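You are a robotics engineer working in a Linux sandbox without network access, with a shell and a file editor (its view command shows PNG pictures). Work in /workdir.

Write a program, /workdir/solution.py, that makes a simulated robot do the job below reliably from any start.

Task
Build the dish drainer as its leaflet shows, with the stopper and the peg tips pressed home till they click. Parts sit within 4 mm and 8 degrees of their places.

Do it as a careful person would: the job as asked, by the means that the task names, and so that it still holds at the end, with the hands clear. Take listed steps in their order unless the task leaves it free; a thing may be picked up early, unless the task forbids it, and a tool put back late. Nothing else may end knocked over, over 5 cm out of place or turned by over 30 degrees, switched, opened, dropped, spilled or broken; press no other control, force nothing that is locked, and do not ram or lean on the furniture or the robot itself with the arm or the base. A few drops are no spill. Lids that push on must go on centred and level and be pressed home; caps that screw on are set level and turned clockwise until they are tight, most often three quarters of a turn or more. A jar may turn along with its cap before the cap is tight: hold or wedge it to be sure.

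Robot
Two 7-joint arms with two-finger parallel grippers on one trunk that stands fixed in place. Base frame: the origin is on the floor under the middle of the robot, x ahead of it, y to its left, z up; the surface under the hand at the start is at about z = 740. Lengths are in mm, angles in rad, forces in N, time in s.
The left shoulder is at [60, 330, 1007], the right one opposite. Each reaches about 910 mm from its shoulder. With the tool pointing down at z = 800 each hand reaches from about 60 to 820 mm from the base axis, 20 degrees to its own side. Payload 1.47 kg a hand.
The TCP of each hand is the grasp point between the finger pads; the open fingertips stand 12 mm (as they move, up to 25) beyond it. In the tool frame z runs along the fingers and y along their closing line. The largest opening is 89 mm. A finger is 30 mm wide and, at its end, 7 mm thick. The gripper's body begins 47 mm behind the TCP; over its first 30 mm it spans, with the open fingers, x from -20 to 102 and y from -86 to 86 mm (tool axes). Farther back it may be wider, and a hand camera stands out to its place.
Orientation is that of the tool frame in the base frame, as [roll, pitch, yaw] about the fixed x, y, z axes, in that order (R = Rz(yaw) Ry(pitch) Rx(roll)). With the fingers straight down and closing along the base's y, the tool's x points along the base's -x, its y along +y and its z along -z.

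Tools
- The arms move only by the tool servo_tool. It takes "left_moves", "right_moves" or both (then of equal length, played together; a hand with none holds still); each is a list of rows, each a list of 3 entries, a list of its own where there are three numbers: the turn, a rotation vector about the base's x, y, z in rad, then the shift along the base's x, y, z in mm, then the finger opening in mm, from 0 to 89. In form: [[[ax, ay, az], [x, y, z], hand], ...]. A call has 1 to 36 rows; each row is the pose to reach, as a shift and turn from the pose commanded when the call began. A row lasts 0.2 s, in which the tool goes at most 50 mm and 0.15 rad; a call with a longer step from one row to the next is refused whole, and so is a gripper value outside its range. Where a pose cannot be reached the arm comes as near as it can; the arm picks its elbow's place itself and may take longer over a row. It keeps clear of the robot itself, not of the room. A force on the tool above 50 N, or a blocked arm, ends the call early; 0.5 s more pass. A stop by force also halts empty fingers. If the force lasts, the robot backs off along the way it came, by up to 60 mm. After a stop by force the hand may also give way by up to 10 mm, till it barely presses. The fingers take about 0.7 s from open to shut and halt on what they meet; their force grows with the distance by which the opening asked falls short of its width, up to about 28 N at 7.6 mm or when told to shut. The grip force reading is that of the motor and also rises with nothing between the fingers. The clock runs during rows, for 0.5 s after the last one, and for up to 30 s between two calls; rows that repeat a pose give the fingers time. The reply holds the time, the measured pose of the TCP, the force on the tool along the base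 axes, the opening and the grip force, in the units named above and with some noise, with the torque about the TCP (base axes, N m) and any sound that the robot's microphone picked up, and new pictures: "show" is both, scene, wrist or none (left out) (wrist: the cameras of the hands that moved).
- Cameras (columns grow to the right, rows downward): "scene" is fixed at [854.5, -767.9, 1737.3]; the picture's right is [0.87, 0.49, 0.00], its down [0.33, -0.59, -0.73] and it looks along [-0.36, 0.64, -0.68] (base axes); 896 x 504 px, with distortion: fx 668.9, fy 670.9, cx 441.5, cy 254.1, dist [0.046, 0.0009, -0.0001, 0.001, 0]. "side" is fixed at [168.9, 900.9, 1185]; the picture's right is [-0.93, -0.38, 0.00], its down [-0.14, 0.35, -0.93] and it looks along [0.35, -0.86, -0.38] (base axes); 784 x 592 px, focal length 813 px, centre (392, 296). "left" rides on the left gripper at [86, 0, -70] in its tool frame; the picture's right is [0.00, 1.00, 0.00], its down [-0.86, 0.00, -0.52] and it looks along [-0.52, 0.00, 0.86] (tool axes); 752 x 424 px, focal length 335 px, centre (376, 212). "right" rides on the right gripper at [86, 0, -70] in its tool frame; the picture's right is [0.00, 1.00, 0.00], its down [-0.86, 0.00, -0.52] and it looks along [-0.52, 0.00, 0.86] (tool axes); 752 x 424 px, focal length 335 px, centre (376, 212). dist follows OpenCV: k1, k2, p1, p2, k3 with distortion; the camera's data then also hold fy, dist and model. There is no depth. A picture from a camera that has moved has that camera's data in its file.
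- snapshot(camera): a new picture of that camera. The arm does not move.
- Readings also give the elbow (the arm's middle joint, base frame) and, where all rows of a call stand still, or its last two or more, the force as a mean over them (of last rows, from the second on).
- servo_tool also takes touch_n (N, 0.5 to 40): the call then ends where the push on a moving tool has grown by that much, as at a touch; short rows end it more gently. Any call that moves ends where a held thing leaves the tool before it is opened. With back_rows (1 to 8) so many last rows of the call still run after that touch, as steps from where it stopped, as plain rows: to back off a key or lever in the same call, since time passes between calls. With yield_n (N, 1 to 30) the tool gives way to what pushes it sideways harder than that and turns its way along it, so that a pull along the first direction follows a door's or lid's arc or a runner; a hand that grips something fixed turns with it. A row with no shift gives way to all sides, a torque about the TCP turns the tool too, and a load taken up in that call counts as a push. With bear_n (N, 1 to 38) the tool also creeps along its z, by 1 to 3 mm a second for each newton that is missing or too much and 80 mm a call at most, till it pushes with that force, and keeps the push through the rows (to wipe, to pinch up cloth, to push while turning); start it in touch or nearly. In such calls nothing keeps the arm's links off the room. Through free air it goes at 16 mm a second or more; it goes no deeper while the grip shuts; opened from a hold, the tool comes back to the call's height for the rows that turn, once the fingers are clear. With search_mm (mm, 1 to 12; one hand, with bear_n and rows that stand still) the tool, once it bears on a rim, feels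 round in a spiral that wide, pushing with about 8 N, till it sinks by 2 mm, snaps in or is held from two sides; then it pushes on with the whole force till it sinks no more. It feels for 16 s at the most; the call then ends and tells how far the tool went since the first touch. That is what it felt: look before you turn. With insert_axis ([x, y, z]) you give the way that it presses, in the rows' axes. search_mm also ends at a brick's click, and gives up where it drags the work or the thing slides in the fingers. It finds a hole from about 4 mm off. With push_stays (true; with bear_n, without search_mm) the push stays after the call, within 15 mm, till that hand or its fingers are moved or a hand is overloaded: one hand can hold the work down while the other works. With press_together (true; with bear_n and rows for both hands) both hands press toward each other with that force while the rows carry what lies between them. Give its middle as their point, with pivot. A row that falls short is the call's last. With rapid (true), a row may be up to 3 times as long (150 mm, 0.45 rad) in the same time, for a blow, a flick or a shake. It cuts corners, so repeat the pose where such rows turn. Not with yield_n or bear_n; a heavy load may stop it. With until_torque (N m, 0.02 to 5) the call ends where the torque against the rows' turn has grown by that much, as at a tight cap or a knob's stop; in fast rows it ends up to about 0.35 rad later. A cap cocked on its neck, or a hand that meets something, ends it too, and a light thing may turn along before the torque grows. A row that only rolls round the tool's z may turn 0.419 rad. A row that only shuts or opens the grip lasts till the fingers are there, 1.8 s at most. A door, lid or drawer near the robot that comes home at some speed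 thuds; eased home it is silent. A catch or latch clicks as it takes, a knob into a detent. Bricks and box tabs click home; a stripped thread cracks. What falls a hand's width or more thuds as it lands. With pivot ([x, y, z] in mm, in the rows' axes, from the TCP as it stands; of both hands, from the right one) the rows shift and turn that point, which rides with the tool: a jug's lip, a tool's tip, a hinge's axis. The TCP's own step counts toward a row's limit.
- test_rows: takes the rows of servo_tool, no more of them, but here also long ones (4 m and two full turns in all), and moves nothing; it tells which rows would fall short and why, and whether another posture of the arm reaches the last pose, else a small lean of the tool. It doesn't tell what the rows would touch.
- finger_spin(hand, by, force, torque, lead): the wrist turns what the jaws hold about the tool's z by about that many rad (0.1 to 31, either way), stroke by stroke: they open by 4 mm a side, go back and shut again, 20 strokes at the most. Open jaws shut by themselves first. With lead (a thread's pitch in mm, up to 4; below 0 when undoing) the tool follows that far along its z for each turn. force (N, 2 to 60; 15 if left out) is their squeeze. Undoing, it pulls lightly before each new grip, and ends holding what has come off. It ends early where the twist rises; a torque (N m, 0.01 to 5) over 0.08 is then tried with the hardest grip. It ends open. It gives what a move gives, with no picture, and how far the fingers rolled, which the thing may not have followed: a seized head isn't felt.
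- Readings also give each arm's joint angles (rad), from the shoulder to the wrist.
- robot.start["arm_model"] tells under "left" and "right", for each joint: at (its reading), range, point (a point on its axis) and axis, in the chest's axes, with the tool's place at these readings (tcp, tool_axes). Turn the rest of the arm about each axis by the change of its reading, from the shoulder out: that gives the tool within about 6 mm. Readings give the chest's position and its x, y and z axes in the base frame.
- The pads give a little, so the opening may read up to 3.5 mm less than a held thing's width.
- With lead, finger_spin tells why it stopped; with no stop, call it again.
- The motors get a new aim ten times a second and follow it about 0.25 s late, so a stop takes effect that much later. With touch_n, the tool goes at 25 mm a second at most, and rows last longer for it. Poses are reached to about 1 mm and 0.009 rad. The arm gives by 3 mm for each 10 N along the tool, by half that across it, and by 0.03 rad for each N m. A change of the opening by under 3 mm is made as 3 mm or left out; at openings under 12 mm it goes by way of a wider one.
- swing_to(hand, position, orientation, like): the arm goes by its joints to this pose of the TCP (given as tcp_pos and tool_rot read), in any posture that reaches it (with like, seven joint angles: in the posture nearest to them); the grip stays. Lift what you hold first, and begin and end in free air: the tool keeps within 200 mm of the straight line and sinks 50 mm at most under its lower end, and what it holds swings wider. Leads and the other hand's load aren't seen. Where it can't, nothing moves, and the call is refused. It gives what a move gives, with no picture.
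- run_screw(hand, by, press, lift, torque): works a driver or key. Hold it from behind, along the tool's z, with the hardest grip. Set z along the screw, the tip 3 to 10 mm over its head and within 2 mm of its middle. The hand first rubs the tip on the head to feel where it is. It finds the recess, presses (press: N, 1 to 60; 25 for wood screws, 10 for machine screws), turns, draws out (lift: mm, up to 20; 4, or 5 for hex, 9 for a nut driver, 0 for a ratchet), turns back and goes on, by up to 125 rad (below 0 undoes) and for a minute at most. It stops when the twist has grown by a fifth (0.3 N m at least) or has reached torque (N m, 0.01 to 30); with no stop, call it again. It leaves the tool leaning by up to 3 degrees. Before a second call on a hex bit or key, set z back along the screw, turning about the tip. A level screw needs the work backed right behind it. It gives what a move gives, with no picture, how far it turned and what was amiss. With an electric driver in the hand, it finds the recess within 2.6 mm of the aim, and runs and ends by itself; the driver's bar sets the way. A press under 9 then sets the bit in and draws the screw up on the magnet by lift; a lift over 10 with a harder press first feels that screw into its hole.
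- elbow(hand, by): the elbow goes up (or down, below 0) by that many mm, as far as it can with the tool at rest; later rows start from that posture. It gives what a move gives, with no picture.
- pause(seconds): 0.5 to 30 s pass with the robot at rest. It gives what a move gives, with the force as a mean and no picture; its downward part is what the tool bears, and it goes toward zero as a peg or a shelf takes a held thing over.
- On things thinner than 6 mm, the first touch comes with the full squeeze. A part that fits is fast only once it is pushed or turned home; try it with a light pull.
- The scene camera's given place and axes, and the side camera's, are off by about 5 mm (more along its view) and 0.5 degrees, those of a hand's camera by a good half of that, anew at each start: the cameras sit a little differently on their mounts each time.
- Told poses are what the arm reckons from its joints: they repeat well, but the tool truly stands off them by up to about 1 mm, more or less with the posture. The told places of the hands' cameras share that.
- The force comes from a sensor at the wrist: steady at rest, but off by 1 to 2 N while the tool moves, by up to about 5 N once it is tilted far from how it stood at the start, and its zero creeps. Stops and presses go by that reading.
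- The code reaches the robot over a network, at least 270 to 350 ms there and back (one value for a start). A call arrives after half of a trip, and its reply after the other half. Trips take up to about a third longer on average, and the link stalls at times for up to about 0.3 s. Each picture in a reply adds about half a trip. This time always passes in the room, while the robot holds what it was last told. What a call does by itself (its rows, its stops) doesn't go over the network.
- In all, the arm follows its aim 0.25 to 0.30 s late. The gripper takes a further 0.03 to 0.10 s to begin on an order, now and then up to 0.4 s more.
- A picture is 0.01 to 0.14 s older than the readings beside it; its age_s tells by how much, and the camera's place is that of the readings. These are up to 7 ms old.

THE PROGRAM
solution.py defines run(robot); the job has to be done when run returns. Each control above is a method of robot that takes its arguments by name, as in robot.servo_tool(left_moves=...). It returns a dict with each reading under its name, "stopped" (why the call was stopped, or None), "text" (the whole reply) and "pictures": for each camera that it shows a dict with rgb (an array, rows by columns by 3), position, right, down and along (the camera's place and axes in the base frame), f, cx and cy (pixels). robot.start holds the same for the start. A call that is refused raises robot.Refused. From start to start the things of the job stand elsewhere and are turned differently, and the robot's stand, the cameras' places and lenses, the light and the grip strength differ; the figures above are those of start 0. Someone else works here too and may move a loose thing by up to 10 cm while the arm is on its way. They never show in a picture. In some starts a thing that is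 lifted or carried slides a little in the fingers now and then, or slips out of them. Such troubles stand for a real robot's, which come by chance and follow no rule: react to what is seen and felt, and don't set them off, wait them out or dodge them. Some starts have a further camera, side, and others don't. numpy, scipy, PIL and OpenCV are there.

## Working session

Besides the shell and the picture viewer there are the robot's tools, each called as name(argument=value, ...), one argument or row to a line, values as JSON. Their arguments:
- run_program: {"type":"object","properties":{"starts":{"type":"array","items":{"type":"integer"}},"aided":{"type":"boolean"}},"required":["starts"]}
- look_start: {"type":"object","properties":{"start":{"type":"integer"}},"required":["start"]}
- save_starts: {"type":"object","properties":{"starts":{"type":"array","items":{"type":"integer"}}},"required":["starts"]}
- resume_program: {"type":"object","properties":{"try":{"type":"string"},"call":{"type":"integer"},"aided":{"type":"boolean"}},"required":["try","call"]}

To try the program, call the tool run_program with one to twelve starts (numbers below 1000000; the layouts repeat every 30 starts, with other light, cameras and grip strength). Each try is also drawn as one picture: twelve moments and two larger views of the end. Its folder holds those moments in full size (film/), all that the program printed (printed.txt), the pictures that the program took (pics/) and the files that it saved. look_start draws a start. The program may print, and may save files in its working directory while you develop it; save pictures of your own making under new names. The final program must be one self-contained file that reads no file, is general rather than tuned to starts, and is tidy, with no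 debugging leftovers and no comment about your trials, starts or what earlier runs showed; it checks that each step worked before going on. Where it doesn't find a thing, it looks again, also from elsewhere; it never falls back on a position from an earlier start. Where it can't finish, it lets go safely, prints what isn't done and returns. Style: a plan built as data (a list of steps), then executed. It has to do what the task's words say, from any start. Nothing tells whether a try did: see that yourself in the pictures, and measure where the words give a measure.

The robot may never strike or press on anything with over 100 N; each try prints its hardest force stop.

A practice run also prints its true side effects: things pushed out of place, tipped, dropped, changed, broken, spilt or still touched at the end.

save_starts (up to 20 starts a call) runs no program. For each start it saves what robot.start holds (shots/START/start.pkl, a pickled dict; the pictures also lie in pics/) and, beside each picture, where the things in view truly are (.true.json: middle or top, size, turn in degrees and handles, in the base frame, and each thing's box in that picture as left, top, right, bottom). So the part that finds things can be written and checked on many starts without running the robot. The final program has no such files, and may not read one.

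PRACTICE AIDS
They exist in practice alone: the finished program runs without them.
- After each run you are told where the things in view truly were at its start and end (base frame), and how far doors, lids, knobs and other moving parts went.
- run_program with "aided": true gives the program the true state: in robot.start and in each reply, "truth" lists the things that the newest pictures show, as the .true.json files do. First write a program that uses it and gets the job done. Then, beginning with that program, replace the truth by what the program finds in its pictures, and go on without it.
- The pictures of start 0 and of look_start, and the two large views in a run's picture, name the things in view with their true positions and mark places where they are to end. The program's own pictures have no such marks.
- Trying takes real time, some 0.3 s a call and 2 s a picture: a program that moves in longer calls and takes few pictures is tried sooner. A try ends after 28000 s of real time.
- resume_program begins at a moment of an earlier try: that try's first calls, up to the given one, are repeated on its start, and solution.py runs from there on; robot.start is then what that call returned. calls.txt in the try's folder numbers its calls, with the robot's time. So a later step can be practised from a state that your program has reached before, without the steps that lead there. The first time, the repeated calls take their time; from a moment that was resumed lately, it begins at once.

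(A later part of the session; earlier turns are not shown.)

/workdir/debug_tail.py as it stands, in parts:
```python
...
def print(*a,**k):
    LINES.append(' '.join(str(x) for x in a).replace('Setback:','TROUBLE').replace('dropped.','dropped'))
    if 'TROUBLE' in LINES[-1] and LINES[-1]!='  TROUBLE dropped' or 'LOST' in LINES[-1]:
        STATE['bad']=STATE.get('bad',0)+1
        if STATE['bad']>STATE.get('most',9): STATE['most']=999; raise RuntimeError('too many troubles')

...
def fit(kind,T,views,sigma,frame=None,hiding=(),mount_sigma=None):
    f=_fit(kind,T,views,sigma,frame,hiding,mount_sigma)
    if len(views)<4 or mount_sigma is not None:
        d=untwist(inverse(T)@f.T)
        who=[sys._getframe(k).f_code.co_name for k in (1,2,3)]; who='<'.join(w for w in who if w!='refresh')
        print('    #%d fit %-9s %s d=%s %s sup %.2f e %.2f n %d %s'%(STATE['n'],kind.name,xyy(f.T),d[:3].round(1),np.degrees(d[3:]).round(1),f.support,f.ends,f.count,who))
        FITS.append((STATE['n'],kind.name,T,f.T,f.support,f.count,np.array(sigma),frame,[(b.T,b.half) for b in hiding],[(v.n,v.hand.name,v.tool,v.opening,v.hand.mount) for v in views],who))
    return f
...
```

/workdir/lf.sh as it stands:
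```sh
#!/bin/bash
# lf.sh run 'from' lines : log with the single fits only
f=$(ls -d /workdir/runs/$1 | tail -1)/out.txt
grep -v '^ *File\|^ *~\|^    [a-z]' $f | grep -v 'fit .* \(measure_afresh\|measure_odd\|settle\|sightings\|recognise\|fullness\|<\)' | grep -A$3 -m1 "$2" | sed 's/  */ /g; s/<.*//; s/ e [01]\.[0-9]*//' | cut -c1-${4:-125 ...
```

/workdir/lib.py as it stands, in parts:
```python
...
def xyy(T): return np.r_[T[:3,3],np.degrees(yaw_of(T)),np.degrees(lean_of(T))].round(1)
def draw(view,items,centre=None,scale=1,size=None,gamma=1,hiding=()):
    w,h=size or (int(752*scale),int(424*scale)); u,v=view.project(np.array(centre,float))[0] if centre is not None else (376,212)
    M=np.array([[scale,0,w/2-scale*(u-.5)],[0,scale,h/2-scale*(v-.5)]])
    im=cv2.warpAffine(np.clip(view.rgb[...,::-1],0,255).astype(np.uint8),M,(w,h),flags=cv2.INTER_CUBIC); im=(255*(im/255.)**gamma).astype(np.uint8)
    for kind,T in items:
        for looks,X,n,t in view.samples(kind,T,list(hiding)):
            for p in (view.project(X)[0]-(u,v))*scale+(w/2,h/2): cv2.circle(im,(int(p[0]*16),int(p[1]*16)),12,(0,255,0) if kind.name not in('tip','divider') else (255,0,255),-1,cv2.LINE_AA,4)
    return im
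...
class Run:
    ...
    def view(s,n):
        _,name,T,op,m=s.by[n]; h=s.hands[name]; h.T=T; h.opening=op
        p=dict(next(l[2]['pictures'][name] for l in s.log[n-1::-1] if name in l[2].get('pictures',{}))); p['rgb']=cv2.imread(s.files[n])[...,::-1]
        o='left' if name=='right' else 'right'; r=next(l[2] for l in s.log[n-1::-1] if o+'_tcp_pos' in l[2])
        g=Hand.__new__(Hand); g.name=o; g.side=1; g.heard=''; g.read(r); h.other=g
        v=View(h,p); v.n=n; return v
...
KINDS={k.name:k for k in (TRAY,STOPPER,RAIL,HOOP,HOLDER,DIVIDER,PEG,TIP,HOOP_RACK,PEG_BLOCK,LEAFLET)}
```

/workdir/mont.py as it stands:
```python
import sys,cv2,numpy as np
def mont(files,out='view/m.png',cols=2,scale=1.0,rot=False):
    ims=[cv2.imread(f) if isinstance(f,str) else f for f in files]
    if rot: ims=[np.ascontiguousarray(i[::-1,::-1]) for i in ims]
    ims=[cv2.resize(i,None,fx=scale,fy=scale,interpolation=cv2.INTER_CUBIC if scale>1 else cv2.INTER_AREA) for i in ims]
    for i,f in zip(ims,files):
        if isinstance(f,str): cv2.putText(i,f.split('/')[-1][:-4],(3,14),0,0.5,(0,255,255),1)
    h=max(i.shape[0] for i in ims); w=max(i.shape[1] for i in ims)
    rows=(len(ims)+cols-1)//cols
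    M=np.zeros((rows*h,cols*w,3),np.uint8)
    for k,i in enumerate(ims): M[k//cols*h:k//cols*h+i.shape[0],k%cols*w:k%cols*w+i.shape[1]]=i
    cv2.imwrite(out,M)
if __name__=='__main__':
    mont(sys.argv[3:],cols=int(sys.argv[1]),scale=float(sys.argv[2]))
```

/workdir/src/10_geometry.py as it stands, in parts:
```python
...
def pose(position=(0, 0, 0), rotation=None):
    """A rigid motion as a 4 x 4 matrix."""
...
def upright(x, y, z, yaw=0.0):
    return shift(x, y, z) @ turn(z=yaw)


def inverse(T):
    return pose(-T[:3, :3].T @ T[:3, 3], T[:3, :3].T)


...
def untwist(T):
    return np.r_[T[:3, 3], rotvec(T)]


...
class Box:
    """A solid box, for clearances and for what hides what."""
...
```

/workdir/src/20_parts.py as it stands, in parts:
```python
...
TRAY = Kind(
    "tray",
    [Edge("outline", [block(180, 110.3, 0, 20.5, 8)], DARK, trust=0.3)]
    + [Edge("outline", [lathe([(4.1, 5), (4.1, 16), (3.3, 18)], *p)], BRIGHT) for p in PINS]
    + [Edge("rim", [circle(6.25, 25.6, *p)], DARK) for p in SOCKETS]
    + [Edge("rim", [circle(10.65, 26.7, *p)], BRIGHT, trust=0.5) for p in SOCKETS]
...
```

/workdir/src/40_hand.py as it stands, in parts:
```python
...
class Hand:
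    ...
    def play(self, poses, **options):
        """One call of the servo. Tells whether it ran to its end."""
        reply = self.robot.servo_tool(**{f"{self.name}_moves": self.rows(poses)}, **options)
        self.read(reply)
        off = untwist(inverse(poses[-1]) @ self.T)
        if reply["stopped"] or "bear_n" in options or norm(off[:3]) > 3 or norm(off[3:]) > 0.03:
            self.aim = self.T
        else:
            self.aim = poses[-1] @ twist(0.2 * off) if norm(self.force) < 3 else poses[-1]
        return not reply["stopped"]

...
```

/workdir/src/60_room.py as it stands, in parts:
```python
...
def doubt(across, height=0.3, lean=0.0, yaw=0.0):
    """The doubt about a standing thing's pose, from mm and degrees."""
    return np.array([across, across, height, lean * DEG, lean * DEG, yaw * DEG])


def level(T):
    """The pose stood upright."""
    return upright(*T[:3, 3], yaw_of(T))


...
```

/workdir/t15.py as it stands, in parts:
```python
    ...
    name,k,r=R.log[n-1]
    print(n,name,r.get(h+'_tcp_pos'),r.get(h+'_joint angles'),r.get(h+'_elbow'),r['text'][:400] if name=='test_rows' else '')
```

```bash
cd /workdir; ./lf.sh '040*38' '^tip 3' 24 150; ./lf.sh '040*39' '^tip 3' 14 150;  grep found runs/040*3[89]/out.txt | grep tip
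```

```text
tip 3 on its peg
 pick right usual [ 0. 0. 28. 0. 180.] 0.5 15 
 #583 fit tip [ 448.5 -218.9 739.9 15. 0. ] d=[-1.1 -0.4 -0.1] [-0. 0. -0.] sup 0.91 n 46 confirm
 #586 fit tip [ 448.2 -218.5 739.8 15. 0. ] d=[-0.2 0.5 -0.1] [0. 0. 0.] sup 0.44 n 71 confirm
 TROUBLE the tip is not where it was.
 tray [552.5 65.2 740.3 -89.7 0.1] 0.72 2468
 inspected [ 448.8 -218.8 751.1 15. 1.3] 0.94 115 flat 0.93
 FOUND tip [ 448.8 -218.8 751.1 15.1 0. ] None
tip 3 on its peg
 pick right usual [ 0. 0. 28. 0. 180.] 0.5 15 
 #654 fit tip [ 448.7 -218.8 740.6 15.1 0. ] d=[-0.1 0.1 -0.1] [-0. 0. -0.] sup 0.91 n 46 confirm
 #657 fit tip [ 449.1 -218.3 740.5 15.1 0. ] d=[ 0.5 0.4 -0. ] [-0. -0. 0.] sup 0.42 n 71 confirm
 TROUBLE the tip is not where it was.
 tray [552.6 65. 740.8 -89.7 0.1] 0.71 2403
 inspected [ 448.6 -218.7 750.7 -150.5 1.3] 0.92 114 flat 0.91
 FOUND tip [ 448.6 -218.8 750.7 -150.4 0. ] None
tip 3 on its peg
 pick right usual [ 0. 0. 28. 0. 180.] 0.5 15 
 #725 fit tip [ 448.3 -218.8 740.2 14.6 0. ] d=[-0.3 0. -0.1] [-0. 0. -0.] sup 0.92 n 46 confirm
 #728 fit tip [ 448.8 -218.2 740.1 14.6 0. ] d=[ 0.6 0.5 -0.1] [-0. 0. 0.] sup 0.45 n 71 confirm
 TROUBLE the tip is not where it was.
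 tray [552.7 64.9 740.8 -89.8 0.1] 0.68 2419
 inspected [ 448.6 -218.7 751. -87.3 1.6] 0.91 114 flat 0.9
 FOUND tip [ 448.6 -218.7 751. -87.4 0. ] None
tip 3 on its peg
tip 3 on its peg
 pick right usual [ 0. 0. 28. 0. 180.] 0.4 15 
 #534 fit tip [ 401.9 -225.6 740.5 15. 0. ] d=[-0.3 0.2 -0.1] [-0. 0. 0.] sup 0.82 n 44 confirm
 #537 fit tip [ 401.4 -225.3 740.3 15. 0. ] d=[-0.4 0.4 -0.2] [-0. 0. -0.] sup 0.44 n 68 confirm
 TROUBLE the tip is not where it was.
 tray [503.2 15.1 740.3 -89.9 0.1] 0.78 2452
 inspected [ 402.3 -225.6 752. -0. 1.4] 0.9 115 flat 0.89
 FOUND tip [ 402.2 -225.6 752. 0.2 0. ] None
tip 3 on its peg
 pick right usual [ 0. 0. 28. 0. 180.] 0.4 15 
 #604 fit tip [ 402.6 -225.7 741.4 15.2 0. ] d=[ 0.3 -0.2 -0.1] [-0. 0. 0.] sup 0.79 n 44 confirm
 #607 fit tip [ 402.7 -224.6 741.4 15.2 0. ] d=[ 0.4 1.1 -0.1] [-0. 0. -0.] sup 0.38 n 68 confirm
 TROUBLE the tip is not where it was.
 tray [503.3 15.2 740.3 -89.9 0.1] 0.75 2502
 inspected [ 402.3 -225.5 752.2 15.1 1.8] 0.9 115 flat 0.89
runs/040_start38/out.txt:  found tip [ 435.7 -142.4  739.8   -0.     0. ]
runs/040_start38/out.txt:  found tip [ 391.1 -129.9  739.8    0.     0. ]
runs/040_start38/out.txt:  found tip [ 449.5 -218.2  739.9   -0.     0. ]
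runs/040_start39/out.txt:  found tip [ 402.2 -225.8  740.6   -0.     0. ]
runs/040_start39/out.txt:  found tip [ 345.5 -209.8  740.4    0.     0. ]
runs/040_start39/out.txt:  found tip [ 346.7 -111.1  740.1   -0.     0. ]
```

```bash
cd /workdir; grep -n 'audit' runs/040*41/out.txt | cut -c1-120;  ./lf.sh '040*41' '^tip 2' 42 150
```

```text
963:  audit stopper i 0.63 84 [ 0.4 -0.8  0.4  0.4  0.2  0. ]
964:  audit rail 1 on 0.59 510 [-0.8 -0.4  1.5 -0.7  1.  -0.2]
965:  audit rail 2 on 0.6 413 [-0.5  0.1  1.3 -0.6 -0.2  0.2]
966:  audit hoop 1 in 0.7 403 [ 0.5 -0.1 -1.6 -0.2 -0.4  0.2]
967:  audit hoop 2 in 0.68 402 [ 0.3  0.1  2.2  4.  -0.4  0.2]
968:  audit hoop 3 in 0.81 358 [-0.3  0.8 -0.7  4.3 -1.3  0. ]
969:  audit hoop 4 in 0.82 365 [-0.1  0.7 -0.5 -0.  -0.4 -0.3]
970:  audit hoop 5 in 0.83 432 [-0.1  0.9 -0.2 -0.1 -0.6 -0.3]
971:  audit hoop 6 in 0.93 432 [-0.5  0.4 -0.  -0.5 -0.5 -0.3]
972:  audit cutlery h 0.59 916 [ 0.8 -0.1  1.7 -1.2 -0.  -0. ]
973:  audit divider 1 0.32 185 [ 0.3  0.2 -2.5  0.1 -1.2  0.4]
975:  audit divider 2 0.29 184 [-0.1  0.2 -2.9 -0.  -1.3  0.3]
977:  audit peg 1 in  0.8 83 [-0.8 -0.1 -0.1 -0.1 -0.5 -0. ]
978:  audit peg 2 in  0.8 62 [-0.9 -0.1  0.1 -0.2  0.   0. ]
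979:  audit peg 3 in  0.73 74 [ 0.  -0.1 -0.2  0.1 -0.2  0. ]
980:  audit tip 1 on  0.38 132 [ 1.2 -0.6 -0.   0.3  0.6  0. ]
981:  audit tip 2 on  0.51 136 [ 0.2 -0.3  2.5 -0.   0.3  0. ]
983:  audit tip 3 on  0.57 134 [ 0.2  0.8  2.1 -0.7  0.1  0. ]
tip 2 on its peg
 pick left usual [ 2.1 0. 30.6 0. 168. ] 1.6 -45 
 #727 fit tip [328.8 173.3 740.4 -45. 0. ] d=[-1.1 0.2 0. ] [-0. -0. -0.] sup 0.97 n 47 confirm
 #730 fit tip [327.8 174.4 740.7 -45. 0. ] d=[-1.5 0.1 0.3] [-0. -0. -0.] sup 0.90 n 68 confirm
 gripped 14.8 [0.4 0.1 0.6]
 #736 fit tray [501.6 114.5 742.1 -89.8 0.2] d=[-0.3 0.6 0.1] [-0. 0. -0.] sup 0.77 n 438 follow_tray
 #736 fit peg [501.6 40.5 747. -89.8 0.1] d=[-0.4 0. -0. ] [-0.1 0.2 -0. ] sup 0.90 n 72 measure
 afresh 0 [-0.7 -0. -2.1 0. -0.2 -0. ] 0.65 0.68
 #742 fit tray [501.1 114.4 742.2 -89.8 0.2] d=[ 0.1 -0.5 0.1] [-0. 0. -0.] sup 0.76 n 408 follow_tray
 #742 fit peg [501.1 40.7 747.2 -89.8 0. ] d=[-0.2 0. 0. ] [ 0. 0.1 -0. ] sup 0.92 n 72 measure
 #744 fit tray [501.7 114.6 742.9 -90. 0.2] d=[-0.2 0.6 0.7] [ 0. 0. -0.2] sup 0.70 n 521 follow_tray
 #744 fit peg [501.5 40.8 747.9 -90. 0.2] d=[ 0.1 -0. 0. ] [0. 0.2 0. ] sup 0.92 n 72 measure
 probe True -4.7 [ 0.3 -0.9 0.8] [-0. 0.1]
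 touch at 0.7 [ 0.4 -0.3 2.3] [0.5 1. ]
 #748 heard: snap
 pressed to -6.4 [ 0.2 1.6 26.4] snap
 #752 fit tip [501.5 40.8 850.5 -90. 0.1] d=[-0.4 -0.1 0.6] [-0.1 -0.1 0. ] sup 0.96 n 56 let_go
 rests [-0.5 -0.5 0.7] [0. 0.2 0. ] 0.96
tip 3 on its peg
 pick right usual [ 0. 0. 28. 0. 180.] 1.9 90 
 #759 fit tip [ 538.5 -289.4 740.1 90. 0. ] d=[ 0.1 0.3 -0. ] [0. 0. 0.] sup 0.90 n 45 confirm
 #762 fit tip [ 538.7 -290.5 740. 90. 0. ] d=[-1.1 -0.2 -0.1] [-0. 0. -0.] sup 0.78 n 62 confirm
 gripped 14.8 [ 0.2 -0.9 -0.9]
 #768 fit tray [501.8 114.9 742.6 -90. 0.2] d=[-0.4 0.1 -0.3] [-0. 0. -0.] sup 0.71 n 438 follow_tray
 #768 fit peg [429.9 40.4 747.6 -90. 0.3] d=[ 0. -0. 0.] [0.1 0. 0. ] sup 0.98 n 56 measure
 #770 fit tray [502.1 114.5 742.4 -90. 0.2] d=[ 0.4 0.3 -0.2] [-0. 0. -0.] sup 0.69 n 411 follow_tray
 #770 fit peg [430.4 39.9 747.4 -90. 0.3] d=[0. 0.1 0. ] [ 0.1 -0. 0. ] sup 0.98 n 57 measure
 probe True -5.5 [ 0.6 -0.8 -1.3] [-0.2 -0.3]
 touch at -0.4 [ 0.9 -0.9 1.1] [-1.9 1.3]
 #774 heard: snap
 pressed to -6.1 [-1.2 -1.4 28.4] snap
 #778 fit tip [430. 40.5 849.1 -90. 0.2] d=[-0. -0.3 -0.2] [-0.1 0.1 -0. ] sup 0.95 n 55 let_go
 rests [-0.2 -0.3 -0.4] [ 0.1 -0.1 0. ] 0.95
 tray [501.2 114.6 743.1 -89.5 0.2] 0.54 2314
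 audit stopper i 0.63 84 [ 0.4 -0.8 0.4 0.4 0.2 0. ]
 audit rail 1 on 0.59 510 [-0.8 -0.4 1.5 -0.7 1. -0.2]
 audit rail 2 on 0.6 413 [-0.5 0.1 1.3 -0.6 -0.2 0.2]
 audit hoop 1 in 0.7 403 [ 0.5 -0.1 -1.6 -0.2 -0.4 0.2]
 audit hoop 2 in 0.68 402 [ 0.3 0.1 2.2 4. -0.4 0.2]
 audit hoop 3 in 0.81 358 [-0.3 0.8 -0.7 4.3 -1.3 0. ]
 audit hoop 4 in 0.82 365 [-0.1 0.7 -0.5 -0. -0.4 -0.3]
 audit hoop 5 in 0.83 432 [-0.1 0.9 -0.2 -0.1 -0.6 -0.3]
 audit hoop 6 in 0.93 432 [-0.5 0.4 -0. -0.5 -0.5 -0.3]
```

```bash
cd /workdir; cat > t28.py <<'E'
from lib import *
# t28 run:n,n : draw the logged fits at these calls
ims=[]
for a in sys.argv[1:]:
    d,ns=a.split(':'); R=Run(d)
    for n in map(int,ns.split(',')):
        fs=[f for f in R.fits if f[0]==n and len(f[9])==1]
        f=fs[-1]; v=R.view(f[9][0][0]); v.hand.mount=f[9][0][4]
        im=draw(v,[(KINDS[g[1]],g[3]) for g in fs if g[1]!='tray'][-3:],hiding=[Box(a,b) for a,b in f[8]],scale=0.8); cv2.putText(im,'%s %d'%(R.d[-2:],n),(3,14),0,0.5,(0,255,255),1); ims.append(im)
mont(ims,cols=2)
E
python3 t28.py '040*38:583,586' '040*39:534,537'; ./lf.sh '040*41' '^rail 1' 12 150; grep 'mount\|found rail' runs/040*41/out.txt;  grep 'fit tray' runs/040*41/out.txt | head -75 | sed 's/.*tray *\[ *//' | awk '{printf "%s ",$3}'
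```

```text
rail 1 on its pins
 pick right usual [ -2.6 0. 32. 0. 165. ] 6.5 89 
 #176 fit rail [318.8 340.1 740.4 88.5 0. ] d=[-1.4 -4.2 0.1] [ 0. 0. -0.3] sup 0.95 n 357 confirm
 TROUBLE the rail is not where it was.
 tray [500.5 115.1 741.9 -89.8 0.2] 0.56 1853
 inspected [315.2 340.3 754.1 88.9 10.2] 0.86 533 flat 0.68
 FOUND rail [315.2 340.3 754.1 88.9 10.2] None
rail 1 on its pins
 pick left usual [ 0. 0. 29. 0. 180.] 2.8 -83 
 #239 fit rail [329.6 3. 741.1 -82.4 0. ] d=[-2.2 -0.9 0.5] [0. 0. 0.3] sup 0.82 n 288 confirm
 #242 fit rail [329.8 2.7 742. -82.3 0. ] d=[0.3 0.2 1. ] [-0. 0. 0.1] sup 0.75 n 262 confirm
 gripped 20.0 [-0.1 -0.1 0.4]
 #249 fit tray [500.4 115.2 741.9 -89.8 0.2] d=[-0. -0.1 0. ] [-0. 0. 0.1] sup 0.81 n 38 follow_tray
  found rail [330.8   0.9 740.5  97.3   0. ]
  found rail [314.6 341.7 740.3  88.8   0. ]
  mount [ -2.41   2.26   0.55   8.43   1.4  -12.89]
  mount [ 0.66 -0.67  5.26 -3.52  2.61  0.16]
740.8 741.9 741.3 740.8 740.7 741.3 741.9 740.9 741.9 742. 742.7 741.9 742.7 742.8 742.7 742.6 742.6 742.6 742.5 742.5 742.2 742. 741.9 741.8 741.7 741.6 740.9 741.5 741.4 741.3 741.2 741.6 741.4 741.3 741.4 741.3 741.4 741.4 741.1 740.7 741.2 741.3 741.3 741. 741.5 742. 742.1 742.2 742.9 742.6 742.4 741.6 740. 740. 740. 740. 739.9 739.9 740. 739.9 740. 739.9 740.1 739.7 740.2 739.8 740.3 739.9 740.4 740.1 740.6 740.8 741. 740.8 740.9 
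```

View /workdir/view/m.png

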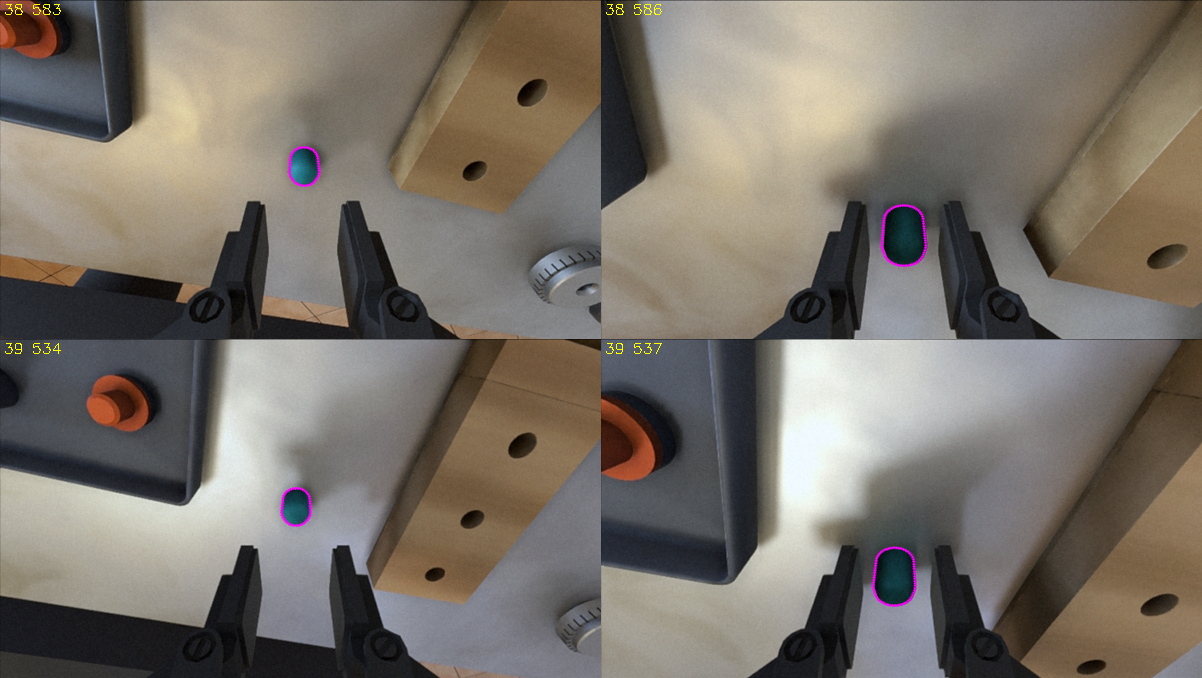

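```bash
cd /workdir; head -30 runs/040*41/out.txt | grep -v TEST | cut -c1-150;  grep -h 'confirm' runs/03[89]*/out.txt runs/040*/out.txt | sed 's/.*fit \([a-z ]*[a-z]\) .*sup \([0-9.]*\).* n \([0-9]*\).*/\2 \1 \3/' | sort | awk '$1<0.6' | tr '\n' ';'; grep -h mount runs/03[89]*/out.txt runs/040*/out.txt | sed 's/  */ /g' | paste - -; grep -h 'found tray' runs/03[89]*/out.txt runs/040*/out.txt | sed 's/  */ /g'
```

```text
    #52 fit tray      [501.8 113.9 740.8 -90.1   0. ] d=[-1.4  4.8  0.9] [ 0.  -0.   0.1] sup 0.86 e 0.87 n 2830 calibrate<survey<_survey
    #72 fit tray      [499.5 114.8 741.9 -89.7   0.2] d=[-0.9 -2.3  1. ] [-0.1 -0.1  0.3] sup 0.79 e 0.78 n 3105 calibrate<survey<_survey
  found tray [499.5 114.8 741.9 -89.7   0.2]
  found leaflet [639.4  16.3 739.9 -88.7   0. ]
  found rail [330.8   0.9 740.5  97.3   0. ]
  found rail [314.6 341.7 740.3  88.8   0. ]
  found holder [ 556.8 -130.3  740.7    9.7    0. ]
  found peg block [ 501.5 -225.5  741.7   -0.     0. ]
  found stopper [ 412.2 -142.4  740.6   -0.     0. ]
  found tip [ 317.9 -147.   740.3   -0.     0. ]
  found tip [ 538.8 -289.6  740.1   -0.     0. ]
  found tip [331.6 172.3 740.2   0.    0. ]
  found hoop rack [539.3 420.3 740.7  -2.1   0. ]
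  mount [ -2.41   2.26   0.55   8.43   1.4  -12.89]
  mount [ 0.66 -0.67  5.26 -3.52  2.61  0.16]
stopper in the drain
  pick right usual [  0.    0.   35.5   0.  180. ] 1.1 45 
    #140 fit stopper   [ 412.2 -141.7  740.6   45.     0. ] d=[ 0.4  0.5 -0. ] [-0.  0.  0.] sup 0.91 e 0.89 n 50 confirm<approach
    #143 fit stopper   [ 412.4 -141.3  740.7   45.     0. ] d=[0.5 0.1 0.1] [-0. -0. -0.] sup 0.86 e 0.89 n 76 confirm<pick
  gripped 13.5 [ 0.5 -0.8 -0.3]
    #150 fit tray      [501.9 114.3 741.3 -89.9   0.2] d=[ 0.5  2.4 -0.6] [ 0.   0.  -0.2] sup 0.77 e 0.77 n 326 follow_tray<measure<line_up
    #150 fit stopper   [430.5 -39.4 777.3  60.6   0. ] d=[0.2 0.  0.2] [ 0.  -0.1  0. ] sup 0.80 e 0.86 n 26 <genexpr><fit_held<measure
    #150 fit stopper   [430.5 -39.4 777.3  60.6   0. ] d=[0.2 0.1 0.2] [ 0.  -0.1 -0. ] sup 0.81 e 0.87 n 26 <genexpr><fit_held<measure
    #152 fit tray      [501.9 114.2 740.8 -90.    0.2] d=[ 0.1  0.  -0.5] [ 0.   0.  -0.1] sup 0.88 e 0.86 n 319 follow_tray<measure<line_up
    #152 fit stopper   [440.9 -26.5 755.1  60.2   0.1] d=[0.4 0.  0.5] [ 0.  -0.1  0. ] sup 0.79 e 0.87 n 28 <genexpr><fit_held<measure
    #152 fit stopper   [440.9 -26.5 755.2  60.2   0.1] d=[0.4 0.  0.5] [ 0.  -0.2  0. ] sup 0.80 e 0.88 n 28 <genexpr><fit_held<measure
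  probe False -1.8 [ 0.6 -0.8 -0.2] [-0.3  0.2]
    #157 fit stopper   [439.5 -26.5 796.   60.2   0. ] d=[ 0.5  0.  -2.6] [ 0.  -0.2 -0. ] sup 0.80 e 0.87 n 28 measure_afresh<put<handle
    #157 fit stopper   [439.3 -26.7 795.7  60.2   0.1] d=[0.2 0.  0.1] [ 0.  -0.1  0. ] sup 0.80 e 0.87 n 28 measure_afresh<put<handle
    #157 fit stopper   [439.1 -27.  795.3  60.2   0.3] d=[-0.1  0.1  2.7] [0. 0. 0.] sup 0.81 e 0.85 n 27 measure_afresh<put<handle
0.01 stopper 46;0.01 tip 43;0.02 stopper 73;0.08 holder 545;0.30 tip 68;0.35 tip 68;0.36 tip 68;0.37 tip 68;0.37 tip 72;0.38 tip 68;0.38 tip 68;0.38 tip 68;0.38 tip 71;0.39 tip 71;0.40 tip 68;0.40 tip 68;0.40 tip 71;0.41 tip 71;0.42 tip 71;0.43 tip 71;0.44 rail 177;0.44 tip 68;0.44 tip 71;0.44 tip 71;0.44 tray 493;0.45 tip 71;0.46 tip 68;0.48 peg 70;0.49 tip 64;0.50 tip 69;0.51 tip 66;0.52 rail 317;0.52 tip 67;0.53 tip 65;0.54 tip 67;0.54 tip 69;0.55 tip 60;0.55 tip 66;0.56 divider 129;0.56 holder 459;0.56 hoop rack 464;0.57 divider 129;0.57 tip 65;0.57 tip 71;0.58 holder 424;0.58 peg 65;0.58 stopper 40;0.58 tip 66;0.58 tip 69;0.59 holder 431; mount [ 1.52 1.54 -2.18 5.7 -2.82 2.85]	 mount [-0.02 -0.06 -5.49 -2.19 -2.57 0.86]
 mount [-0.11 -0.21 -2.22 5.21 -0.37 -6.6 ]	 mount [ 0.18 3.01 -2.69 6.22 -3.14 -0.39]
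 mount [-2.08 -0.93 -5.52 1.59 -5.02 1.7 ]	 mount [ 0.17 0.09 -5.37 0.6 -2.81 0.2 ]
 mount [-2.16 1.42 1.65 0.04 -5.41 5.2 ]	 mount [-0.32 -1.2 -3.76 5.05 5.72 3.89]
 mount [-0.41 0.23 3.1 -2.78 -6.48 3.16]	 mount [ 0.48 -2.45 2.9 -1.06 -1.44 1.13]
 mount [ 2.29 2.56 2.16 4.43 -1.73 0.32]	 mount [-1.15 -3.2 -1.33 0.17 1.22 -0.04]
 mount [ 1.08 -0.7 1.06 -1.22 -1.47 1.33]	 mount [-0.81 -1.92 2.3 0.67 0.36 -4.43]
 mount [-3.29 -0.84 -8.3 -1.32 3.46 2.96]	 mount [ 1. 0.87 -0.24 -2.76 1.01 1.39]
 mount [ 0.59 0.07 3.6 2.65 0.33 -0.57]	 mount [ 1.23 -0.45 3.25 -1.68 2.47 7.17]
 mount [ 1. 0.99 -0.86 0.86 2.17 -3.89]	 mount [ 1.83 -3.88 -3.34 1.73 -4.76 -2.47]
 mount [ 2.7 -1.57 -0.7 -1.63 1.85 2.07]	 mount [-0.01 -0.29 6.14 -4.13 3.3 4.39]
 mount [-3.54 -0.11 -3.41 0.4 -4.83 -2.93]	 mount [ 0.42 0.31 -1. 4.33 -0.38 -1.71]
 mount [-2.69 -0.85 2.81 -2.56 -1.61 -2.42]	 mount [ 0.83 -1.05 -6.38 -2.07 3.23 2.86]
 mount [ 1.52 2.04 -1.96 2.31 0.58 0.19]	 mount [ 0.32 -2.29 0.04 -1.36 0.37 1.32]
 mount [ 0.74 0.09 -1.56 3.31 -3.25 -0.5 ]	 mount [-1.71 -0.62 7.3 -1.66 7.6 2.57]
 mount [-2.06 -1.89 1.21 -1.87 4.06 2.01]	 mount [ 2.36 -1.28 1.55 4.83 4.2 2.79]
 mount [-0.78 1.67 2.05 0.15 9.38 -4.14]	 mount [-2.55 -2.9 -0.49 3.87 -1.49 -0.82]
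 mount [ -2.41 2.26 0.55 8.43 1.4 -12.89]	 mount [ 0.66 -0.67 5.26 -3.52 2.61 0.16]
 found tray [652. 65.4 740.1 -90. 0. ]
 found tray [451.8 115.1 739.5 -90. 0.1]
 found tray [602.1 65.1 740. -90. 0. ]
 found tray [502. 14.7 740. -90. 0.1]
 found tray [502. 15. 740. -89.9 0.1]
 found tray [501. 64.6 740.2 -90. 0. ]
 found tray [451.7 115.1 740.2 -90. 0. ]
 found tray [501.6 64.4 740.8 -90. 0.1]
 found tray [502.3 -35.3 739.8 -90.1 0.1]
 found tray [501.3 14. 740.1 -90.1 0.1]
 found tray [652.1 65.2 739.9 -89.9 0. ]
 found tray [552.1 114.8 740.2 -89.9 0.1]
 found tray [652. 65.1 740.5 -89.9 0. ]
 found tray [601.7 115.2 740.7 -90.1 0.1]
 found tray [552.5 65.7 740.5 -89.9 0.1]
 found tray [503.1 14.6 740.7 -89.9 0.1]
 found tray [552. 65.2 741.5 -89.8 0.1]
 found tray [499.5 114.8 741.9 -89.7 0.2]
```

```bash
cd /workdir; cat > t29.py <<'E'
from lib import *
# replay of the calibration
R=Run(sys.argv[1])
cal=[f for f in R.fits if f[10].startswith('calibrate')]
for n,name,T,fT,sup,cnt,sigma,frame,hid,views,who in cal:
    vs=[R.view(v[0]) for v in views]; h=vs[0].hand; m0=R.by[views[0][0]][4]; 
    for label,T0,sg in (('as run',T,sigma),('true z',pose((*T[:2,3],740),level(T)[:3,:3]),doubt(5,.3,.05,1)),('truth',upright(502,115,740,-math.pi/2),doubt(.5,.3,.05,.1))):
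        h.mount=m0; Tn=T0
        for k in range(3):
            f=fit(TRAY,Tn,vs,sg,mount_sigma=(3,3,3,.006,.006,.006)); Tn=f.T
            print(h.name,label,k,xyy(f.T),round(f.support,3),untwist(inverse(m0)@h.mount)*(1,1,1,1e3,1e3,1e3))
        print('   per view',[round(fit(TRAY,f.T,[v],doubt(.01,.01)).support,2) for v in vs])
E
python3 t29.py '040*41'; grep -h 'calibrate<' runs/03[89]*/out.txt runs/040*/out.txt | sed 's/.*sup \([0-9.]*\).*/\1/' | tr '\n' ' '
```

```text
right as run 0 [501.8 113.9 740.8 -90.1   0. ] 0.856 [ 0.66 -0.67  5.26 -3.52  2.61  0.16]
right as run 1 [501.8 113.9 740.8 -90.1   0. ] 0.856 [ 0.66 -0.7   5.27 -3.63  2.61  0.19]
right as run 2 [501.8 113.9 740.8 -90.1   0. ] 0.856 [ 0.66 -0.71  5.27 -3.64  2.61  0.19]
   per view [np.float64(0.92), np.float64(0.95), np.float64(0.89), np.float64(0.89), np.float64(0.65), np.float64(0.86), np.float64(0.85), np.float64(0.56)]
right true z 0 [501.8 114.  740.6 -90.1   0. ] 0.855 [ 0.6  -0.82  5.42 -3.79  2.78  0.05]
right true z 1 [501.8 114.  740.8 -90.1   0. ] 0.855 [ 0.64 -0.74  5.32 -3.7   2.65  0.16]
right true z 2 [501.8 113.9 740.8 -90.1   0. ] 0.856 [ 0.66 -0.71  5.28 -3.65  2.61  0.19]
   per view [np.float64(0.92), np.float64(0.95), np.float64(0.89), np.float64(0.9), np.float64(0.65), np.float64(0.86), np.float64(0.86), np.float64(0.56)]
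right truth 0 [501.8 114.  740.6 -90.    0. ] 0.854 [ 0.6  -0.81  5.44 -3.73  2.77  0.  ]
right truth 1 [501.8 113.9 740.8 -90.1   0. ] 0.855 [ 0.64 -0.75  5.32 -3.7   2.67  0.14]
right truth 2 [501.8 113.9 740.8 -90.1   0. ] 0.856 [ 0.65 -0.72  5.28 -3.65  2.63  0.18]
   per view [np.float64(0.92), np.float64(0.95), np.float64(0.89), np.float64(0.89), np.float64(0.65), np.float64(0.86), np.float64(0.86), np.float64(0.56)]
left as run 0 [499.5 114.8 741.9 -89.7   0.2] 0.785 [ -2.41   2.26   0.55   8.43   1.4  -12.89]
left as run 1 [499.4 114.9 742.  -89.7   0.3] 0.789 [ -2.4    2.51   0.45   8.91   1.48 -13.11]
left as run 2 [499.4 114.9 742.  -89.7   0.3] 0.789 [ -2.4    2.53   0.5    8.97   1.52 -13.09]
   per view [np.float64(0.89), np.float64(0.91), np.float64(0.63), np.float64(0.7), np.float64(0.95), np.float64(0.63), np.float64(0.44), np.float64(0.92)]
left true z 0 [499.8 114.9 740.3 -89.8   0.1] 0.775 [ -2.83   1.48   2.1    7.78   1.98 -11.45]
left true z 1 [499.7 114.9 740.5 -89.8   0.1] 0.779 [ -2.8    1.65   1.88   8.02   1.92 -11.81]
left true z 2 [499.7 114.9 740.7 -89.8   0.2] 0.782 [ -2.76   1.72   1.75   8.09   1.88 -11.96]
   per view [np.float64(0.88), np.float64(0.88), np.float64(0.76), np.float64(0.55), np.float64(0.94), np.float64(0.63), np.float64(0.54), np.float64(0.94)]
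left truth 0 [499.9 114.8 740.2 -89.8   0.1] 0.773 [ -2.83   1.5    2.12   8.04   1.92 -11.29]
left truth 1 [499.8 114.9 740.5 -89.8   0.1] 0.778 [ -2.8    1.6    1.95   8.     1.93 -11.67]
left truth 2 [499.7 114.9 740.6 -89.8   0.2] 0.782 [ -2.78   1.68   1.81   8.05   1.9  -11.89]
   per view [np.float64(0.88), np.float64(0.88), np.float64(0.76), np.float64(0.54), np.float64(0.94), np.float64(0.63), np.float64(0.55), np.float64(0.94)]
0.79 0.85 0.82 0.87 0.84 0.89 0.78 0.75 0.83 0.88 0.83 0.91 0.78 0.88 0.71 0.88 0.82 0.90 0.88 0.84 0.81 0.82 0.80 0.85 0.82 0.89 0.84 0.85 0.72 0.87 0.76 0.88 0.88 0.76 0.86 0.79 
```

```bash
cd /workdir; cat > t30.py <<'E'
from lib import *
R=Run(sys.argv[1])
cal=[f for f in R.fits if f[10].startswith('calibrate')]
ims=[]
for n,name,T,fT,sup,cnt,sigma,frame,hid,views,who in cal:
    vs=[R.view(v[0]) for v in views]; h=vs[0].hand
    for v in vs:
        f=fit(TRAY,fT,[v],doubt(3,2,.5,1)); f=fit(TRAY,f.T,[v],doubt(3,2,.5,1))
        rep=R.log[v.n-1][2]; prev=next(l for l in R.log[v.n-2::-1] if l[0]=='servo_tool')[2]; k=h.name
        print(h.name,v.n,xyy(f.T),round(f.support,2),f.count,'tool',xyy(v.tool),'age',rep['pictures'][k].get('age_s'),'moved',np.subtract(rep.get(k+'_tcp_pos',prev[k+'_tcp_pos']),prev[k+'_tcp_pos']).round(1), np.array(prev[k+'_joint angles']).round(1))
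        if k=='left': ims.append(draw(v,[(TRAY,fT)],scale=0.6))
mont(ims,cols=3)
E
python3 t30.py '040*41'; python3 - <<'E'
import sys; sys.argv=['x']
from lib import *
R=Run('040*41'); l=next(l for l in R.log if l[0]=='snapshot'); print(l[2].keys(), l[2]['pictures'])
E
```

```text
right 40 [501.9 114.  740.8 -90.1   0.1] 0.92 384 tool [440.1 159.4 934.5 140.5 179.8] age 0.026 moved [0. 0. 0.] [ 0.4  0.6  0.7  1.4 -0.4  1.3 -1.3]
right 44 [501.7 113.8 740.7 -90.    0. ] 0.96 299 tool [493.3  96.4 937.5  75.4 155. ] age 0.042 moved [0. 0. 0.] [ 0.1  0.3  0.7  1.9  0.1  0.6 -0.7]
right 48 [501.6 114.  740.5 -90.    0.2] 0.9 519 tool [544.1  56.  934.5 -49.5 179.9] age 0.016 moved [0. 0. 0.] [ 0.6  0.5  0.1  1.4 -0.1  1.2  1.6]
right 52 [501.9 113.9 740.8 -90.2   0.1] 0.91 504 tool [383.8  58.7 930.2  25.4 125. ] age 0.032 moved [0. 0. 0.] [ 0.8 -0.1  0.1  2.5 -1.9  0.4  2.2]
right 23 [501.2 114.7 740.1 -89.8   0.3] 0.67 258 tool [ 388.6 -374.1 1035.3    0.1  149.2] age 0.03 moved [0. 0. 0.] [-0.2 -1.   0.1  2.8  0.2  0.8 -0.3]
right 26 [502.2 114.6 739.5 -90.    0.1] 0.88 453 tool [ 363.4 -149.7 1034.9    0.1  149.2] age 0.03 moved [0. 0. 0.] [-0.1 -1.   0.6  2.7  0.4  0.9  0.3]
right 29 [502.  114.7 740.  -90.1   0.3] 0.87 200 tool [ 554.8 -130.9 1032.8   -0.2  129. ] age 0.03 moved [0. 0. 0.] [-0.7 -0.5  1.2  2.5  0.2  0.1  0.3]
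right 32 [501.7 115.4 739.5 -90.    0.1] 0.58 208 tool [ 554.1 -340.9 1032.3   -0.1  129. ] age 0.03 moved [0. 0. 0.] [-0.  -0.4  0.   2.6  0.3 -0.  -0.3]
left 60 [499.5 114.7 741.8 -89.8   0.5] 0.9 558 tool [ 463.1   50.1  936.1 -120.9  179.9] age 0.04 moved [0. 0. 0.] [ 0.2  0.1  0.4  2.  -0.1  1.  -1.5]
left 64 [499.3 114.7 741.8 -89.7   0.3] 0.93 501 tool [492.4 126.9 940.1 -56.4 154.9] age 0.023 moved [0. 0. 0.] [ 0.1 -0.2  0.3  2.4  0.5  0.6 -1. ]
left 68 [500.2 115.9 742.5 -89.7   0.5] 0.94 292 tool [528.7 184.1 936.1  68.7 179.8] age 0.03 moved [0. 0. 0.] [-0.2  0.1  0.5  2.  -0.1  1.   1.6]
left 72 [500.4 114.9 741.9 -89.5   0.4] 0.94 386 tool [457.8  76.1 932.8  -5.8 125.1] age 0.023 moved [0. 0. 0.] [-0.3 -0.3  0.9  2.6 -1.8  0.2  2.3]
left 9 [499.4 114.9 742.  -89.6   0.2] 0.95 427 tool [ 383.5  373.  1036.     0.   149.1] age 0.037 moved [0. 0. 0.] [-0.3 -1.   0.1  2.8  0.3  0.8 -0.3]
left 12 [499.1 116.3 741.6 -89.6   0.2] 0.95 510 tool [ 363.7  149.1 1036.5   -0.1  149. ] age 0.037 moved [0. 0. 0.] [-0.1 -1.   0.7  2.6  0.5  0.9  0.2]
left 15 [497.9 112.7 740.4 -89.5   0.2] 0.95 202 tool [ 554.6  129.8 1034.1   -0.2  129.1] age 0.023 moved [0. 0. 0.] [-0.7 -0.5  1.2  2.5  0.3  0.1  0.3]
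left 18 [499.2 113.7 740.8 -89.7   0.2] 0.95 236 tool [ 554.3  339.9 1033.3    0.   129.1] age 0.046 moved [0. 0. 0.] [-0.1 -0.4  0.1  2.6  0.4 -0.  -0.3]
dict_keys(['stopped', 'text', 'taken', 'pictures']) {'left': {'position': array([ 421.8,  372.6, 1139.7]), 'right': array([-0., -1., -0.]), 'down': array([-1.,  0.,  0.]), 'along': array([-0.,  0., -1.]), 'f': 334.9, 'cx': 376.0, 'cy': 212.0, 'age_s': 0.037}}
```

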